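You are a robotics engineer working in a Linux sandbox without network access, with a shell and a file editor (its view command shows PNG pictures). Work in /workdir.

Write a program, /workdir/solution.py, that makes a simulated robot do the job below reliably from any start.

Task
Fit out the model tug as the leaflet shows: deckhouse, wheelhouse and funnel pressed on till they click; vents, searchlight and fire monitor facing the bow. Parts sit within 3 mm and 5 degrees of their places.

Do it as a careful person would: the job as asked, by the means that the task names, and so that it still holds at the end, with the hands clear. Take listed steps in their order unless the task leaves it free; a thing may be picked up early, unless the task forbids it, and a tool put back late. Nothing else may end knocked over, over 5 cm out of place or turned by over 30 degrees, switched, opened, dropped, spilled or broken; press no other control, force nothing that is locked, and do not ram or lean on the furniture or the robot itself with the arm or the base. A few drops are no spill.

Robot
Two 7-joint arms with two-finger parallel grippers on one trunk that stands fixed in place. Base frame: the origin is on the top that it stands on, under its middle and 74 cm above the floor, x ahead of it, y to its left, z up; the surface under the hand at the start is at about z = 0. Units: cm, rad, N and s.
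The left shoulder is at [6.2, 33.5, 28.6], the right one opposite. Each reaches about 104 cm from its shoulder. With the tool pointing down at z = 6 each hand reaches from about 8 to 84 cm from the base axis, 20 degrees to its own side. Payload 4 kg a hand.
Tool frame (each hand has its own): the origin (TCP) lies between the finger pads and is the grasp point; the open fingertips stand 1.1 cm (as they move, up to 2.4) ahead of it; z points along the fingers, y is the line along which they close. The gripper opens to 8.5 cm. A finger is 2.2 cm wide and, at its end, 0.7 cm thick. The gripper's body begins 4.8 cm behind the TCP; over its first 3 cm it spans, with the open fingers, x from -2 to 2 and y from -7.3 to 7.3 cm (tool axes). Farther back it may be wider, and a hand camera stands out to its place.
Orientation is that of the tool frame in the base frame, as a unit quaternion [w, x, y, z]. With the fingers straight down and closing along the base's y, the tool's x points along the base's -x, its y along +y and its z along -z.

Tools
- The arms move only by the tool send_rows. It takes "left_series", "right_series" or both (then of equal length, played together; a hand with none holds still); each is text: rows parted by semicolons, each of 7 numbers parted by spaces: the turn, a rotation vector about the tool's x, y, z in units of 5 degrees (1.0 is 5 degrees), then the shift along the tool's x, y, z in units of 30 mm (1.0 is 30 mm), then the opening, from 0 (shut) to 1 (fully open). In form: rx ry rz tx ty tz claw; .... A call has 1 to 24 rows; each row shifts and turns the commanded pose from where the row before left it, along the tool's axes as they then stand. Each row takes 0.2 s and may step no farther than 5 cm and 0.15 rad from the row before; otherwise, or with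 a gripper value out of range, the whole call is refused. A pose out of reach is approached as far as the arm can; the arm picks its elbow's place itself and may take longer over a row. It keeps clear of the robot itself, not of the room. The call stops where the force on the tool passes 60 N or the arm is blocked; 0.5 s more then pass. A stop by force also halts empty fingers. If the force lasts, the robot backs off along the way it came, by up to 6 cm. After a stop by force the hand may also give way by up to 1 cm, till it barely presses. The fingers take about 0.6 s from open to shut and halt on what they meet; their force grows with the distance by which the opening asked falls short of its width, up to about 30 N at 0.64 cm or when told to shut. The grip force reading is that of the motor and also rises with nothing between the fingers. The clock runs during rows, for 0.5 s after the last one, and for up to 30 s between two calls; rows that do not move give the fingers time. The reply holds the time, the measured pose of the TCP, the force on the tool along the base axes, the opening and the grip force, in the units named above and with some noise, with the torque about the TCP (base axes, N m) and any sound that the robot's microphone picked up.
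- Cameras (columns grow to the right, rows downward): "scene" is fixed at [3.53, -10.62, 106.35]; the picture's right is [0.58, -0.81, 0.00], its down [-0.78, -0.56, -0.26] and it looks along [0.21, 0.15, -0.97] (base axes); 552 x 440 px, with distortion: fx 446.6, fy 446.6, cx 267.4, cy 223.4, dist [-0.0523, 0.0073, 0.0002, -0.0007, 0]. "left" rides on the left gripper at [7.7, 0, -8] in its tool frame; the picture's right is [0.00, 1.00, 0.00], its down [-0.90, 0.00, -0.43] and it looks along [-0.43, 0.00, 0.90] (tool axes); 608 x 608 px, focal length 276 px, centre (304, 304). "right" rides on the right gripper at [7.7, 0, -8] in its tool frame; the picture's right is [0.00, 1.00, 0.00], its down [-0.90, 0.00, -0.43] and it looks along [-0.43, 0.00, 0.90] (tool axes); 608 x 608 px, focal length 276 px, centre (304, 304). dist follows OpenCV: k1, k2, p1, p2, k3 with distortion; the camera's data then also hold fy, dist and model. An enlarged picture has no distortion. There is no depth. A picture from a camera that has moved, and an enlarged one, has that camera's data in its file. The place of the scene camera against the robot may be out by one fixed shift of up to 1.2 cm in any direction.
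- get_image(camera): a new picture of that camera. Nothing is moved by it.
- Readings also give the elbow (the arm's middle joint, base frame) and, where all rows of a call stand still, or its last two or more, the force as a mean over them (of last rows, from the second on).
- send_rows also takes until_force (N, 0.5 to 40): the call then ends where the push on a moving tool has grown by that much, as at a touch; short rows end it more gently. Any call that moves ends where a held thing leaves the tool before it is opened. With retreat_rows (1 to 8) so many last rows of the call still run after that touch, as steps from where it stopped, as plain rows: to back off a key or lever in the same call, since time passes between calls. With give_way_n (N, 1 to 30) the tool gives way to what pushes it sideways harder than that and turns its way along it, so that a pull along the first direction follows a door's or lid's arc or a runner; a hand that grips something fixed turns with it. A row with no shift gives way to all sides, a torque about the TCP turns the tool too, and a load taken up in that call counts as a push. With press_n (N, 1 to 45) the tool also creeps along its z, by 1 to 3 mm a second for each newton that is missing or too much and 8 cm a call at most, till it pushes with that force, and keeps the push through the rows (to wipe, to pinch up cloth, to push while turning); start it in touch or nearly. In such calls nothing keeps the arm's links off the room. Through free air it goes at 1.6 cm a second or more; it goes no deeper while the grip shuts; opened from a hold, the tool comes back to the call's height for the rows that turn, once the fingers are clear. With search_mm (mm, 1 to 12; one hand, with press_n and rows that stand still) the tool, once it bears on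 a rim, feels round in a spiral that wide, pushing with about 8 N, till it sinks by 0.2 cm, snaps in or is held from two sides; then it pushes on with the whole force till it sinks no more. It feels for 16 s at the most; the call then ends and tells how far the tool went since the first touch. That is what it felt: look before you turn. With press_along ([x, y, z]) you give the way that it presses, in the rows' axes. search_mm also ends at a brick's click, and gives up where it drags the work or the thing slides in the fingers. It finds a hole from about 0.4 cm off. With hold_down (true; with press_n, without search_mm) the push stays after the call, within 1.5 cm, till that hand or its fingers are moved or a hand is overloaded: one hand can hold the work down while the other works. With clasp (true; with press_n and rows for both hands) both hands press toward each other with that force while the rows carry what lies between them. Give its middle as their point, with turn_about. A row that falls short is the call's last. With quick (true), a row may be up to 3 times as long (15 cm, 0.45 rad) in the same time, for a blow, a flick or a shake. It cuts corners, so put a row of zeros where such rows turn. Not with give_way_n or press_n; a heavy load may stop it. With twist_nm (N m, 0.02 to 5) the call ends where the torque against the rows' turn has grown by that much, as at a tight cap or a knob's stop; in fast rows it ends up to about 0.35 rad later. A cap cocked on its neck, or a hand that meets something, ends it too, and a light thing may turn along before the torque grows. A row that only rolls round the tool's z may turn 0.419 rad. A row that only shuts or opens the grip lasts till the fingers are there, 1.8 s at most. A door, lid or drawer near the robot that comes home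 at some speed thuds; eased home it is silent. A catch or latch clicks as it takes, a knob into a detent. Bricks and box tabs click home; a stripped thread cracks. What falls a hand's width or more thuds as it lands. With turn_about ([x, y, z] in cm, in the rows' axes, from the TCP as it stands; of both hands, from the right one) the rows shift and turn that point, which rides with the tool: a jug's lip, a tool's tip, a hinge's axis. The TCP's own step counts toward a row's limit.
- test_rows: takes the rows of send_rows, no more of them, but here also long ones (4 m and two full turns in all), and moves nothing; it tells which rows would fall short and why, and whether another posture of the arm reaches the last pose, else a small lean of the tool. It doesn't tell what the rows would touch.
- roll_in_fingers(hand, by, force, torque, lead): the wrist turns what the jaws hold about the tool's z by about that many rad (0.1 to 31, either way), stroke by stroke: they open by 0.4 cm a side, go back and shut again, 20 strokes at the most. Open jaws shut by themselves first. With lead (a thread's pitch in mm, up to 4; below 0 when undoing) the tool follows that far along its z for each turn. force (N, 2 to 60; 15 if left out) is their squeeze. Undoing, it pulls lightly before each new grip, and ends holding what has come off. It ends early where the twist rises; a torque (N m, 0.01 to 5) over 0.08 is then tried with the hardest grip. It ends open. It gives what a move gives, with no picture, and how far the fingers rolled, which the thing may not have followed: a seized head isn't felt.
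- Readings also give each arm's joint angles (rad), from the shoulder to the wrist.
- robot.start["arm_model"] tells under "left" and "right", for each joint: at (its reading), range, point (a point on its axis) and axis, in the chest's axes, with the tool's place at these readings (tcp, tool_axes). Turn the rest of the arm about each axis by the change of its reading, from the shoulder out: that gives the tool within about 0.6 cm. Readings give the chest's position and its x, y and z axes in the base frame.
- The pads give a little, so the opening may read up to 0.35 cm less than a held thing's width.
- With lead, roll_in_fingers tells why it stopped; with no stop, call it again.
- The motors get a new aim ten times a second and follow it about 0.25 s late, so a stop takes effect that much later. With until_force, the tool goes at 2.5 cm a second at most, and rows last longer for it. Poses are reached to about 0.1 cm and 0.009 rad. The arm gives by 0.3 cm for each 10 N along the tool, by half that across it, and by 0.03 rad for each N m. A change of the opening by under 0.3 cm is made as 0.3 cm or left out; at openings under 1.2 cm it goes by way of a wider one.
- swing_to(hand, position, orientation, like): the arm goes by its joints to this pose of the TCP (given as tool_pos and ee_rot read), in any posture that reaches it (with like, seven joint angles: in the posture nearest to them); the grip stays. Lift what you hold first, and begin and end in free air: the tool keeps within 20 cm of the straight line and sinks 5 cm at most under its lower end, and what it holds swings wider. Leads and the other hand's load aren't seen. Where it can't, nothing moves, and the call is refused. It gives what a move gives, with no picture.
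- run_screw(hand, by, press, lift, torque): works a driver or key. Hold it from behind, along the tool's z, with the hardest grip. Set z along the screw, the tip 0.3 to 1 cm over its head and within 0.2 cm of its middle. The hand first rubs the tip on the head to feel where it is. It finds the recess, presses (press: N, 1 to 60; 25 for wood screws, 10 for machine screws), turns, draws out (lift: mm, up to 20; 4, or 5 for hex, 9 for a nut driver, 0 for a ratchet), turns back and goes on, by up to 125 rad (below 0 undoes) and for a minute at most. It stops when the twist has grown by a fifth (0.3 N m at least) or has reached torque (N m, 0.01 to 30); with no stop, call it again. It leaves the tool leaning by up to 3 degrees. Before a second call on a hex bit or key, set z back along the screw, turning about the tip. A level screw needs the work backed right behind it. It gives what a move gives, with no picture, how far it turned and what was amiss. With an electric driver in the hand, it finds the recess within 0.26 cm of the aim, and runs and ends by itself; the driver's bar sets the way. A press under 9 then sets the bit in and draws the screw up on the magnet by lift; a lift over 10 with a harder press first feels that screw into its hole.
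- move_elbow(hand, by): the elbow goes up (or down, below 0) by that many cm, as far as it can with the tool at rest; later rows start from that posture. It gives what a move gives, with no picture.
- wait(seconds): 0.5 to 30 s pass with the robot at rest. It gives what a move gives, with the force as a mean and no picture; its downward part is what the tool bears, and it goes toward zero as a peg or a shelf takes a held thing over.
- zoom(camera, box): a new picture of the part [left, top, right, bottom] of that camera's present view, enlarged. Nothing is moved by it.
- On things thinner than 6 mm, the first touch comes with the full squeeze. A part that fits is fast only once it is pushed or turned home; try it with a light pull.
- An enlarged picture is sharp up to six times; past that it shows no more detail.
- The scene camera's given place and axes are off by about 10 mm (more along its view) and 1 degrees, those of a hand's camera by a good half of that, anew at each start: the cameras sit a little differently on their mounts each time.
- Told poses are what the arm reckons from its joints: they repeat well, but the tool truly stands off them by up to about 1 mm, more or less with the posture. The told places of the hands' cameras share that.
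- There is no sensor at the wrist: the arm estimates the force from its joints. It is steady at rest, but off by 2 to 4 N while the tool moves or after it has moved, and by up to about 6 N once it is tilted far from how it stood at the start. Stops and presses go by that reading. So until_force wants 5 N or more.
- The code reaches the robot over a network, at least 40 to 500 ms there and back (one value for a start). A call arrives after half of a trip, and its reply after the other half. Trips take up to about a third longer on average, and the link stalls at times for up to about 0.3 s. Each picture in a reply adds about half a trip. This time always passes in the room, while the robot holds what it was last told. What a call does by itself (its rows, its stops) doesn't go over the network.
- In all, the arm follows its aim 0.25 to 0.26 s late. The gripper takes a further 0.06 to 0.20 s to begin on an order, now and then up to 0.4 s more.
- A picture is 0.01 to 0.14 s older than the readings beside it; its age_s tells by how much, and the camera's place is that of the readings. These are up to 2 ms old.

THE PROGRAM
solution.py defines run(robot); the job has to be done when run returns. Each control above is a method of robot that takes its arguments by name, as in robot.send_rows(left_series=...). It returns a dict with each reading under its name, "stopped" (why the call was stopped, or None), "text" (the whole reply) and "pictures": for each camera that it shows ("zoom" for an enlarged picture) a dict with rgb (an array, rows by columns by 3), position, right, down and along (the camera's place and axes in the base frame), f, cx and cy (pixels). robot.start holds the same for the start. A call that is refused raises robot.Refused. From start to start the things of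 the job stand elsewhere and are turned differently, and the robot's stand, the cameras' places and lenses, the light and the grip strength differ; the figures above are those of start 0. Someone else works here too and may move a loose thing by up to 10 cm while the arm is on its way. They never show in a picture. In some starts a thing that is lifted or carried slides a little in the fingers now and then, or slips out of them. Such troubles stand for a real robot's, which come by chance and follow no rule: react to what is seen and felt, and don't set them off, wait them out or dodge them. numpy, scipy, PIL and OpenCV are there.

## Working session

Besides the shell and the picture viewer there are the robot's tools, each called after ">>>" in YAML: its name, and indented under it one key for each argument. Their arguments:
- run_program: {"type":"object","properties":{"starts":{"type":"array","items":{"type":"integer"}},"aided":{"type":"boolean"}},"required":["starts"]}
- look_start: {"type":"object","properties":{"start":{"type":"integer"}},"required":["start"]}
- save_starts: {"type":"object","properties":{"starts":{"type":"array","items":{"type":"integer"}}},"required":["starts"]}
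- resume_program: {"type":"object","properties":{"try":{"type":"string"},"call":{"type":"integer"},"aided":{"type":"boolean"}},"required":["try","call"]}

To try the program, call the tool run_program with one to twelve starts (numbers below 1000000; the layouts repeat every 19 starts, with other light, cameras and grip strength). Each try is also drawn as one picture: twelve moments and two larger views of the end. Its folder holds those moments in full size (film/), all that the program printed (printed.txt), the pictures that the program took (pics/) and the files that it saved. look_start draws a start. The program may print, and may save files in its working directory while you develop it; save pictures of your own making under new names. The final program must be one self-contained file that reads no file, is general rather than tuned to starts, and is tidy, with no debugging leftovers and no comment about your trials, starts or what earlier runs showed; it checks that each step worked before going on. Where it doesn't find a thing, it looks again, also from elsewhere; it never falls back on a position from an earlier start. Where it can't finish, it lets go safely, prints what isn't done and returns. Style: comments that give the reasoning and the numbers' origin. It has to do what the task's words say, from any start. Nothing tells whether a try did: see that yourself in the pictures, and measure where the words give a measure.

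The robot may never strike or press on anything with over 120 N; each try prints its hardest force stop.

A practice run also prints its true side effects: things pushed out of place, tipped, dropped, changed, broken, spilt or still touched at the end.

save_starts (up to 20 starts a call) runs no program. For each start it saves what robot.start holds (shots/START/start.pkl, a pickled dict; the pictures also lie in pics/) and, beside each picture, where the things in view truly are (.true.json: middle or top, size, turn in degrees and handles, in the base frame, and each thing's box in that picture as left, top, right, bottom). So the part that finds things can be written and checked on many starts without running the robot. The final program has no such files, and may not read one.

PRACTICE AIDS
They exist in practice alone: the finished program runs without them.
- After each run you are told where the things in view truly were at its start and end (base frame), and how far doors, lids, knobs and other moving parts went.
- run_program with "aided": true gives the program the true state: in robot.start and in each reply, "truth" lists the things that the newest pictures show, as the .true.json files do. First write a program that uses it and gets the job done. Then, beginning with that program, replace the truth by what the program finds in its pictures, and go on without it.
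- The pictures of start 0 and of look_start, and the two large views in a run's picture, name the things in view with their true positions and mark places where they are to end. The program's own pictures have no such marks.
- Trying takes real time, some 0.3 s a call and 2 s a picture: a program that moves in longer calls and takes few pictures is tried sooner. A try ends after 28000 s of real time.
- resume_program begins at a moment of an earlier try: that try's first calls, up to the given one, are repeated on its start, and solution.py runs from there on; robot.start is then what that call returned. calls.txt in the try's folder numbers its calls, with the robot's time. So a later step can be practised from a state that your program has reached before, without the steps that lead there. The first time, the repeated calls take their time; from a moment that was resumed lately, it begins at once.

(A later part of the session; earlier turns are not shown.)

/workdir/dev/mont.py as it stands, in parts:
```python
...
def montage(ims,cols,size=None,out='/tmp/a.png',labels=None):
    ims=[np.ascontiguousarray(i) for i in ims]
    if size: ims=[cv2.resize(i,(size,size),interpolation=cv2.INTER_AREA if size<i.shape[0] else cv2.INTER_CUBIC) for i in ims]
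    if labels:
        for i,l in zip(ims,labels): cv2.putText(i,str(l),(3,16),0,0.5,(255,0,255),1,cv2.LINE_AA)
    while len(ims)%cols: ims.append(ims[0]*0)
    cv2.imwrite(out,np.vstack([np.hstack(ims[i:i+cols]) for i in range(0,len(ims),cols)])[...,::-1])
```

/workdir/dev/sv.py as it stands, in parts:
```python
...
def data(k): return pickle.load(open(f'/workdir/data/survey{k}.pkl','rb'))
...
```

```bash
cd /workdir/dev; cat x_survey.py sv.py cal19.py mk.py draw.py mont.py tools.py; cat base0.py
```

```text
import pickle,time
def pack(v,**k):
    s=255/max(255,np.percentile(v.rgb,99.95))
    return dict(rgb=np.clip(v.rgb*s+.5,0,255).astype('u1'),f=v.f,cx=v.centre[0]+.5,cy=v.centre[1]+.5,position=v.told[:3,3],right=v.told[:3,0],down=v.told[:3,1],along=v.told[:3,2],**k)
def run(robot):
    np.set_printoptions(suppress=True,linewidth=200,precision=2); t0=time.time()
    arms=[Arm(robot,s) for s in ('left','right')]; S=[]; truth={t['name']+str(t['centre']):t for t in robot.start.get('truth',[])}
    def station(a,x,y,az,z=36): return shift([x,y*a.sign,z])@turn(Z*a.sign*(az+180)*DEG)@DOWN@shift([-7.7,0,0])
    def travel(a,T):
        q0,q1=a.posture(a.aim),a.posture(T); d=-a.sign*((q1-q0)[[0,4,6]].sum())
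        yaw=turn_between(a.aim,T)[2]; yaw+=2*np.pi*round((d-yaw)/2/np.pi)
        P=[]
        for s in (1/3,2/3):
            M=turn(Z*yaw*s)@a.aim; M[:3,3]=between(a.aim,T,s)[:3,3]; P.append(M)
        if a.reaches(P+[T]): ok=a.go(P+[T],rest=2)
        else: a.swing(T); ok='swing'
        if ok is not True: print(ok,a.reply['stopped'],a.joints,a.posture(T))
    for a in arms:
        a.opening=FULLY_OPEN; a.go([shift([31-a.aim[0,3],26*a.sign-a.aim[1,3],0])@a.aim]) or print(a.reply['stopped'])
    for a in arms[::-1]:
        a.swing(station(a,31,47,90,32))
    for a in arms:
        for x,y,az in ((32,37,90),(40,22,0),(32,14,-90),(22,22,-170)):
            travel(a,station(a,x,y,az))
            v=a.look(box((8,55),sorted((-18*a.sign,52*a.sign)),(0,0)),18)
            S.append(pack(v,side=a.side,tag='survey',w=a.width,pose=a.pose,q=a.joints))
            r=robot.get_image(camera=a.side); S.append(dict(r['pictures'][a.side],side=a.side,tag='wide',w=a.width))
            truth.update({t['name']+str(t['centre']):t for t in r.get('truth',[])})
        h=[t for t in truth.values() if 'hull' in t['name']][0]['centre']
        for az in (-140,-20,100):
            T=shift([h[0],h[1],20])@turn(Z*a.sign*(az+180)*DEG)@DOWN@shift([-2.5,0,0])
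            travel(a,T)
            v=a.look(box(15,15,(6,6))+[h[0],h[1],0],18)
            S.append(pack(v,side=a.side,tag='hull',w=a.width,pose=a.pose,q=a.joints))
        travel(a,station(a,31,47,90,32))
    pickle.dump(dict(S=S,truth=list(truth.values())),open('survey.pkl','wb'))
    print(arms[1].reply['time_s'],time.time()-t0)
from tools import *
load()
def data(k): return pickle.load(open(f'/workdir/data/survey{k}.pkl','rb'))
def tr(D,n): return [t for t in D['truth'] if n in t['name']]
def tpose(t): return shift([*t['centre'][:2],0])@turn(Z*t['yaw']*DEG)
def views(D,side,tags,E=np.eye(4)):
    out=[]
    for s in D['S']:
        if s['side']==side and s['tag'] in tags:
            v=View(s,E); v.hand=(gripper(s['w']),v.told@inv(MOUNT)); v.screens=[v.hand]; out.append(v)
    return out
from sv import *
s,l=hull(); H=Shape(s,.15,l)
out={}
for k in range(19):
    D=data(k); T0=tpose(tr(D,'hull')[0]); line=f'{k} '
    for side in ('left','right'):
        t0=time.time()
        V=views(D,side,('survey','hull'))
        def place(x): return [shift([*x[12+2*i:14+2*i],0])@inv(nudged(v.told,x))@nudged(T0,x[6:]) for i,v in enumerate(V)]
        x=fit([(H,v) for v in V],place,[.6,.6,1,.012,.012,.012,.3,.3,.01,.001,.001,.02]+[.03]*2*len(V),[1.5,1,.7,.4,.25,.15],600)
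        out[k,side]=nudged(np.eye(4),x),nudged(T0,x[6:])
        line+=f'{x[:3].round(2)} {(x[3:6]/DEG).round(2)} d{(nudged(T0,x[6:])-T0)[:3,3].round(2)} {np.abs(x[12:]).max():.2f} {time.time()-t0:.0f}s | '
    print(line)
pickle.dump(out,open('cal19.pkl','wb'))
import sys,glob,re
def models():
    return open('/workdir/dev/models_head.txt').read()+'\n\n'+open('/workdir/dev/models.txt').read().replace('~','').strip()+'\n'
if __name__=='__main__':
    open('/workdir/dev/src/20_models.py','w').write(models())
    parts=[open(f).read().strip() for f in sorted(glob.glob('/workdir/dev/src/*.py'))+sys.argv[1:]]
    open('/workdir/solution.py','w').write('\n\n\n'.join(parts)+'\n')
def overlay(view,items,crop=True,size=400,n=500,gamma=0.8,pad=1.15):
    im=(255*(view.rgb/255)**gamma).astype('u1')
    if crop:
        s,T=items[0]; uv=view.project(apply(T,s.corners)); c=(uv.min(0)+uv.max(0))/2; h=(uv.max(0)-uv.min(0)).max()/2*pad+4
    else: c=np.array([303.5,303.5]); h=304
    k=-size/2/h; M=np.array([[k,0,size/2-k*c[0]],[0,k,size/2-k*c[1]]])
    im=cv2.warpAffine(im,M,(size,size),flags=cv2.INTER_CUBIC)
    for s,T in items:
        if not len(s.edges) or not n: continue
        P=s.outline(apply(inv(T),view.camera[:3,3]),n)[0]; P=apply(T,P); P=P[view.shows(P,s)]
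        for u in np.round(view.project(P)*k+M[:,2]).astype(int):
            if 0<=u[0]<size and 0<=u[1]<size: im[u[1],u[0]]=(0,255,255)
    return im
def rectify(view,T,u,v,o,ur,vr,size=470,step=0.5):
    sc=size/max(ur[1]-ur[0],vr[1]-vr[0])
    a=ur[0]+np.arange(size)/sc; b=vr[1]-np.arange(size)/sc
    P=np.array(o)+a[None,:,None]*np.array(u)+b[:,None,None]*np.array(v)
    im=cv2.remap(view.rgb,view.project(apply(T,P)).astype('f4'),None,cv2.INTER_CUBIC)
    im=(255*(im.clip(0,255)/255)**.7).astype('u1'); g=im.copy()
    for t in np.arange(np.ceil(ur[0]/step),a[-1]/step)*step: x=int(round((t-ur[0])*sc)); g[:,x:x+1]=(0,255,255)
    for t in np.arange(np.ceil(b[-1]/step),vr[1]/step)*step: y=int(round((vr[1]-t)*sc)); g[y:y+1]=(0,255,255)
    im=(im*.7+g*.3).astype('u1')
    for t in np.arange(np.ceil(ur[0]/step/2),a[-1]/step/2)*step*2: cv2.putText(im,f'{t:g}',(int((t-ur[0])*sc)+1,size-3),0,.4,(255,255,0),1,cv2.LINE_AA)
    for t in np.arange(np.ceil(b[-1]/step/2),vr[1]/step/2)*step*2: cv2.putText(im,f'{t:g}',(1,int((vr[1]-t)*sc)-1),0,.4,(255,255,0),1,cv2.LINE_AA)
    return im
import cv2,numpy as np,pickle,sys
def montage(ims,cols,size=None,out='/tmp/a.png',labels=None):
    ims=[np.ascontiguousarray(i) for i in ims]
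    if size: ims=[cv2.resize(i,(size,size),interpolation=cv2.INTER_AREA if size<i.shape[0] else cv2.INTER_CUBIC) for i in ims]
    if labels:
        for i,l in zip(ims,labels): cv2.putText(i,str(l),(3,16),0,0.5,(255,0,255),1,cv2.LINE_AA)
    while len(ims)%cols: ims.append(ims[0]*0)
    cv2.imwrite(out,np.vstack([np.hstack(ims[i:i+cols]) for i in range(0,len(ims),cols)])[...,::-1])
import sys,glob,pickle,json,time,os
sys.path.insert(0,'/workdir/dev')
from mont import montage
def load(*skip):
    g=sys._getframe(1).f_globals
    for f in sorted(glob.glob('/workdir/dev/src/*.py')):
        if not any(s in f for s in skip): exec(compile(open(f).read(),f,'exec'),g)
    exec(compile(open('/workdir/dev/draw.py').read(),'draw.py','exec'),g)
    g['np'].set_printoptions(suppress=True,linewidth=200,precision=3)
import numpy as np, cv2, time, pickle
from scipy.spatial.transform import Rotation as Rot
def quat_R(q): return Rot.from_quat([q[1],q[2],q[3],q[0]]).as_matrix()
def R_quat(R):
    q=Rot.from_matrix(R).as_quat(); return [float(q[3]),float(q[0]),float(q[1]),float(q[2])]
def Rz(a): return Rot.from_rotvec([0,0,a]).as_matrix()
def Ry(a): return Rot.from_rotvec([0,a,0]).as_matrix()
def Rx(a): return Rot.from_rotvec([a,0,0]).as_matrix()
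DOWN=np.diag([-1.,1,-1])
rad=np.radians
class Arm:
    def __init__(s,robot,side):
        s.robot=robot; s.side=side; s.grip=1.0; s.take(robot.start)
    def take(s,r):
        s.r=r; s.p=np.array(r[s.side+'_tool_pos']); s.R=quat_R(r[s.side+'_ee_rot']); s.q=np.array(r[s.side+'_joint angles'])
    def rows(s,p,R,step=4.0,n=None):
        rv=Rot.from_matrix(s.R.T@R).as_rotvec()
        n=n or max(1,int(np.ceil(max(np.linalg.norm(p-s.p)/step,np.linalg.norm(rv)/0.13))))
        out=[];Rc=s.R
        for i in range(n):
            out.append(list(rv/n/rad(5))+list(Rc.T@(p-s.p)/n/3)+[s.grip]); Rc=Rc@Rot.from_rotvec(rv/n).as_matrix()
        return out
    def send(s,rows,**k):
        r=s.robot.send_rows(**{s.side+'_series':';'.join(' '.join(f'{v:.5f}' for v in x) for x in rows)},**k); s.take(r); return r
    def move(s,p,R=None,step=4.0,**k):
        p=np.array(p,float); R=s.R if R is None else R
        rows=s.rows(p,R,step)
        for i in range(0,len(rows),24): r=s.send(rows[i:i+24],**k)
        print(s.side,'move',p.round(2),'err',(s.p-p).round(2),np.degrees(Rot.from_matrix(R.T@s.R).as_rotvec()).round(2),r['stopped'],list(r['pictures']),s.q)
        return r
CAMP=np.array([7.7,0,-8.])
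def look_pose(target,dist,az,el):
    # camera looks along direction with azimuth az, depression el
    R=Rz(az)@Ry(-(np.pi/2-el-rad(25.5)))@DOWN
    d=R@np.array([-0.43,0,0.903])
    return np.array(target)-d*dist-R@CAMP,R
def project(pic,P):
    d=np.asarray(P,float)-pic['position']; z=d@pic['along']
    return np.stack([pic['cx']+pic['f']*(d@pic['right'])/z,pic['cy']+pic['f']*(d@pic['down'])/z],-1),z
SHOTS=[]
def zoom_at(robot,arm,target,size,tag):
    f=robot.start['pictures'][arm.side]['f']
    pic=dict(position=arm.p+arm.R@CAMP,right=arm.R@[0,1,0],down=arm.R@[-0.903,0,-0.43],along=arm.R@[-0.43,0,0.903],f=f,cx=304,cy=304)
    uv,z=project(pic,target); h=max(size/2*f/z,50.7)
    uv=np.clip(uv,h,608-h)
    r=robot.zoom(camera=arm.side,box=[int(uv[0]-h),int(uv[1]-h),int(uv[0]-h)+int(2*h),int(uv[1]-h)+int(2*h)])
    SHOTS.append(dict(r['pictures']['zoom'],tag=tag,side=arm.side,p=arm.p,R=arm.R,q=arm.q,w=arm.r[arm.side+'_grip_width'],truth=r.get('truth')))
def wide(robot,arm,tag):
    r=robot.get_image(camera=arm.side)
    SHOTS.append(dict(r['pictures'][arm.side],tag=tag,side=arm.side,p=arm.p,R=arm.R,q=arm.q,w=arm.r[arm.side+'_grip_width'],truth=r.get('truth')))
def swing(arm,p,R):
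    try:
        arm.take(arm.robot.swing_to(hand=arm.side,position=[float(v) for v in p],orientation=R_quat(R)))
        print('swing',np.round(p,1),(arm.p-p).round(2),arm.q,arm.r['stopped'],arm.r['time_s']); return True
    except arm.robot.Refused as e:
        print('refused',e); return False
class Kin:
    def __init__(s,start,side):
        m=start['arm_model'][side]; C=np.array(start['chest axes']).T; o=np.array(start['chest position'])
        s.at=np.array(m['at']); s.ax=np.array(m['axis'])@C.T; s.ax/=np.linalg.norm(s.ax,axis=1)[:,None]; s.pt=np.array(m['point'])@C.T+o
        s.p=C@m['tcp']+o; s.R=C@np.array(m['tool_axes']).T; s.rng=np.array(m['range']); s.sg=1 if side=='left' else -1
    def fk(s,q):
        Ms=Rot.from_rotvec(s.ax*(q-s.at)[:,None]).as_matrix(); R=np.eye(3); t=np.zeros(3); ax=[];pt=[]
        for M,a,p in zip(Ms,s.ax,s.pt):
            ax.append(R@a); pt.append(R@p+t); t=t+R@(p-M@p); R=R@M
        return R@s.p+t,R@s.R,np.array(ax),np.array(pt)
    def ik(s,p,R):
        w=p-31*R[:,2]-s.pt[1]; q=np.array([-s.sg*np.arctan2(w[1],w[0]),0.2,0,1.7,0,1.2,0.])
        _,R0,ax,_=s.fk(q); q[6]=np.arctan2(np.cross(R0[:,1],R[:,1])@ax[6],R0[:,1]@R[:,1])
        idx=[0,1,3,4,5,6]
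        for it in range(60):
            p0,R0,ax,pt=s.fk(q); e=np.r_[(p-p0)/30,Rot.from_matrix(R@R0.T).as_rotvec()]
            if np.abs(e).max()<1e-4: break
            J=np.vstack([np.cross(ax,p0-pt).T/30,ax.T])[:,idx]; d=np.linalg.solve(J.T@J+1e-4*np.eye(6),J.T@e); q[idx]+=d*min(1,0.4/np.abs(d).max())
        else: return None
        q=(q+np.pi)%(2*np.pi)-np.pi
        return q if (q>s.rng[:,0]+.03).all() and (q<s.rng[:,1]-.03).all() else None
def swing2(arm,p,R):
    p=np.array(p,float); q=Kin(arm.robot.start,arm.side).ik(p,R)
    if q is None: print('no ik',p); return False
    t0=arm.r['time_s']; w=time.time()
    try:
        arm.take(arm.robot.swing_to(hand=arm.side,position=[float(v) for v in p],orientation=R_quat(R),like=[float(v) for v in q]))
        print('swing',arm.side,np.round(p,1),(arm.p-p).round(2),q.round(2),(arm.q-q).round(2),arm.r['stopped'],round(arm.r['time_s']-t0,1),round(time.time()-w,1)); return True
    except arm.robot.Refused as e:
        print('refused',p,q.round(2),e); return False
```

View /workdir/start0/pics/000_scene.png

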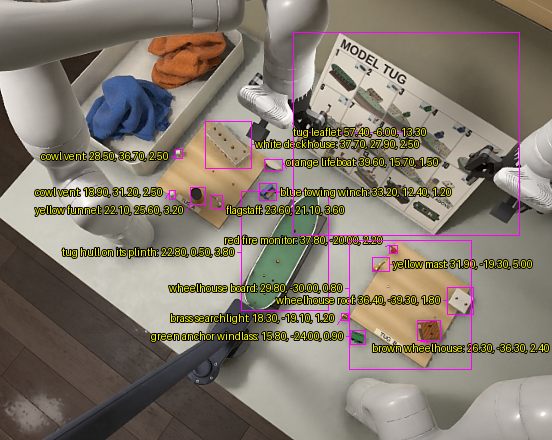

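```bash
cd /workdir/dev; cat > /tmp/t.py <<'E'
import sys; sys.path.insert(0,'/workdir/dev')
from sv import *
D=data(5)
for s in D['S']: print(s['side'],s['tag'],s['rgb'].shape,round(s['f']))
ims=[]
for s in D['S']:
    if s['tag']=='survey':
        im=s['rgb']; n=max(im.shape[:2]); o=np.zeros((n,n,3),'u1'); o[:im.shape[0],:im.shape[1]]=im; ims.append(o)
montage(ims,4,480)
for t in D['truth']: print(t)
E
OMP_NUM_THREADS=1 python3 /tmp/t.py
```

```text
left survey (1279, 1235, 3) 872
left wide (608, 608, 3) 276
left survey (914, 1568, 3) 783
left wide (608, 608, 3) 276
left survey (1015, 1339, 3) 738
left wide (608, 608, 3) 276
left survey (1076, 1556, 3) 783
left wide (608, 608, 3) 276
left hull (621, 763, 3) 397
left hull (608, 716, 3) 397
left hull (608, 741, 3) 397
right survey (1276, 1235, 3) 872
right wide (608, 608, 3) 276
right survey (916, 1555, 3) 779
right wide (608, 608, 3) 276
right survey (1012, 1349, 3) 738
right wide (608, 608, 3) 276
right survey (1073, 1562, 3) 783
right wide (608, 608, 3) 276
right hull (618, 762, 3) 397
right hull (608, 717, 3) 397
right hull (608, 744, 3) 397
{'name': 'tug hull on its plinth', 'centre': [29.9, 1.2, 3.8], 'size': [30.0, 10.0, 7.6], 'yaw': -9.0, 'tilt': 0, 'foot_top_z': [0.0, 7.6]}
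{'name': 'wheelhouse roof', 'centre': [46.1, -40.1, 1.6], 'size': [4.4, 4.4, 1.8], 'yaw': 94.0, 'tilt': 17, 'foot_top_z': [0.0, 3.1]}
{'name': 'brass searchlight', 'centre': [45.0, -29.8, 2.1], 'size': [1.3, 1.2, 2.4], 'yaw': 58.0, 'tilt': 0, 'foot_top_z': [0.9, 3.3]}
{'name': 'red fire monitor', 'centre': [30.7, -33.9, 2.2], 'size': [2.2, 1.1, 2.5], 'yaw': -20.0, 'tilt': 0, 'foot_top_z': [0.9, 3.4]}
{'name': 'yellow mast', 'centre': [38.4, -47.0, 0.5], 'size': [1.3, 4.2, 10.0], 'yaw': -41.0, 'tilt': 93, 'foot_top_z': [-0.7, 1.6]}
{'name': 'cowl vent', 'centre': [21.6, 17.7, 0.6], 'size': [1.3, 1.5, 3.2], 'yaw': -175.0, 'tilt': 86, 'foot_top_z': [-0.1, 1.4]}
{'name': 'cowl vent', 'centre': [40.7, 36.5, 2.5], 'size': [1.3, 1.5, 3.2], 'yaw': -44.0, 'tilt': 0, 'foot_top_z': [0.9, 4.1]}
{'name': 'green anchor windlass', 'centre': [27.4, -26.1, 1.9], 'size': [2.0, 3.0, 2.0], 'yaw': 13.0, 'tilt': 0, 'foot_top_z': [0.9, 2.9]}
{'name': 'blue towing winch', 'centre': [30.1, 34.7, 2.3], 'size': [2.6, 3.6, 2.8], 'yaw': 73.0, 'tilt': 0, 'foot_top_z': [0.9, 3.7]}
{'name': 'orange lifeboat', 'centre': [36.1, 25.0, 2.0], 'size': [2.0, 5.0, 2.1], 'yaw': 12.0, 'tilt': 0, 'foot_top_z': [0.9, 3.0]}
{'name': 'flagstaff', 'centre': [28.6, 21.1, 3.6], 'size': [2.5, 1.1, 5.4], 'yaw': -90.0, 'tilt': 0, 'foot_top_z': [0.9, 6.3]}
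{'name': 'white deckhouse', 'centre': [41.8, 17.2, 2.5], 'size': [12.0, 4.8, 3.2], 'yaw': -91.0, 'tilt': 0, 'foot_top_z': [0.9, 4.1]}
{'name': 'brown wheelhouse', 'centre': [43.3, -24.5, 2.4], 'size': [3.8, 3.8, 3.0], 'yaw': -19.0, 'tilt': 0, 'foot_top_z': [0.9, 3.9]}
{'name': 'yellow funnel', 'centre': [48.8, 35.8, 1.3], 'size': [2.8, 2.8, 4.6], 'yaw': -80.0, 'tilt': 90, 'foot_top_z': [-0.5, 3.1]}
{'name': 'tug leaflet', 'centre': [59.7, 7.6, 13.3], 'size': [42.0, 19.3, 26.5], 'yaw': -95.0, 'tilt': 0, 'foot_top_z': [0.0, 26.5]}
{'name': 'deckhouse board', 'centre': [34.8, 27.0, 0.8], 'size': [20.0, 22.0, 1.6], 'yaw': -90.0, 'tilt': 0, 'foot_top_z': [0.0, 1.6]}
{'name': 'wheelhouse board', 'centre': [34.4, -29.8, 0.8], 'size': [20.0, 22.0, 1.6], 'yaw': -91.0, 'tilt': 0, 'foot_top_z': [0.0, 1.6]}
{'name': 'blue t-shirt', 'centre': [35.9, 55.1, 3.9], 'corners': [[25.0, 61.9, 0.8], [33.1, 45.1, 1.0], [46.2, 48.8, 1.1], [39.7, 63.6, 1.4]], 'top_z': 13.2, 'own_corners': [[27.8, 55.6, 0.6], [35.4, 57.4, 0.5], [37.5, 45.3, 0.5], [29.8, 62.4, 0.7]], 'lies_open': 0.17, 'neck': [45.1, 49.8, 0.6]}
```

View /tmp/a.png

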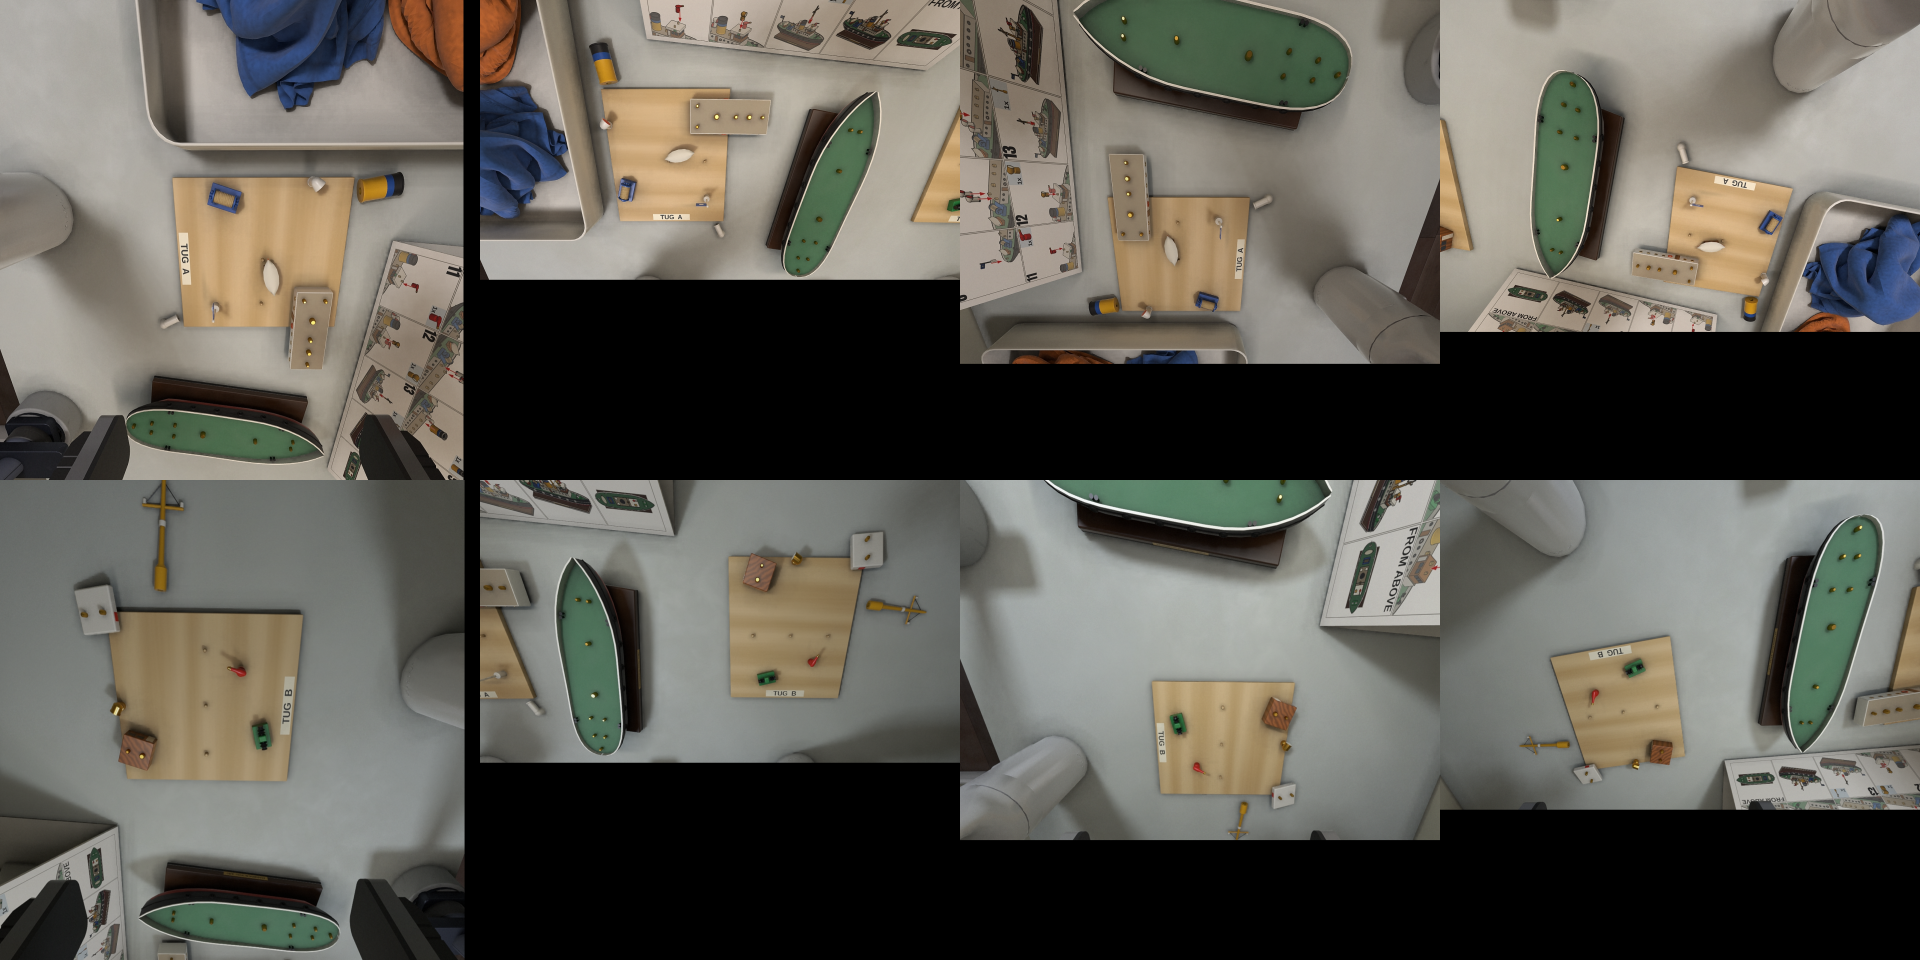

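```bash
cd /workdir/dev; cat col.py; cat models_head.txt | head -5; python3 -c "import cv2,scipy,numpy;print(cv2.__version__,scipy.__version__,numpy.__version__)"; ls /workdir /workdir/runs | head -60; du -sh /workdir/runs
```

```text
from sv import *
C=pickle.load(open('cal19.pkl','rb'))
N=dict(deckhouse='white deckhouse',windlass='windlass',winch='winch',lifeboat='lifeboat',flagstaff='flagstaff',vent='vent',funnel='funnel',wheelhouse='brown wheel',roof='roof',monitor='monitor',searchlight='searchlight',mast='mast')
SH={n:Shape(globals()[n]()) for n in N}
s,l=hull(); H=Shape(s,.15,l); B=Shape(board([]),.4)
out=[]
for k in range(19):
    D=data(k)
    for side in ('left','right'):
        V=views(D,side,('survey',),C[k,side][0])
        px=np.vstack([v.rgb[::8,::8].reshape(-1,3) for v in V]); m=px.mean(1); ok=(m>np.median(m))&(np.ptp(px,axis=1)<.22*m)
        white=np.median(px[ok]/m[ok,None],0)
        items=[(H,C[k,side][1],'hull'),(B,tpose(tr(D,'deckhouse board' if side=='left' else 'wheelhouse board')[0]),'board')]
        for n,key in N.items():
            for t in tr(D,key):
                if t['tilt']>1 or (t['centre'][1]>0)!=(side=='left'): continue
                sh=SH[n]; T0=shift(t['centre'])@turn(Z*t['yaw']*DEG)@shift(-sh.centre)
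                x=fit([(sh,v) for v in V],lambda x:[inv(v.camera)@nudged(T0,x) for v in V],[.2,.2,.05,.001,.001,.02],[.3,.2],150); items.append((sh,nudged(T0,x),n))
        for v in V:
            ref=np.percentile(v.rgb[::8,::8].mean(2),75)
            for sh,T0,n in items:
                P,c=sh.face(apply(inv(T0),v.camera[:3,3]),100); P=apply(T0,P); ok=v.shows(P)
                if ok.any(): out+=[(n,cc,*r) for cc,r in zip(c[ok],sample(v.rgb,v.project(P[ok])[None])[0]/white/ref)]
    print(k,white,end='')
pickle.dump(out,open('col.pkl','wb'))
# ---------------------------------------------------------------- the kit and what stands round it
# The measures were taken from enlarged pictures. Each part's frame has its origin in the middle of
# its underside, and x to the bow once the part is fitted.

COLOUR_NAMES = "white grey black brown orange red yellow brass green blue rope deck teak wood".split()
4.12.0 1.16.1 2.3.5
/workdir:
data
dev
pics
runs
shots
solution.py
start0

/workdir/runs:
002_start0
003_start7
005_start11
005_start15
006_start0
006_start5
007_start0
008_start190
008_start191
008_start192
008_start193
008_start194
008_start195
008_start196
008_start197
008_start198
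008_start199
008_start200
008_start201
009_start202
009_start203
009_start204
009_start205
009_start206
009_start207
009_start208
482M	/workdir/runs
```

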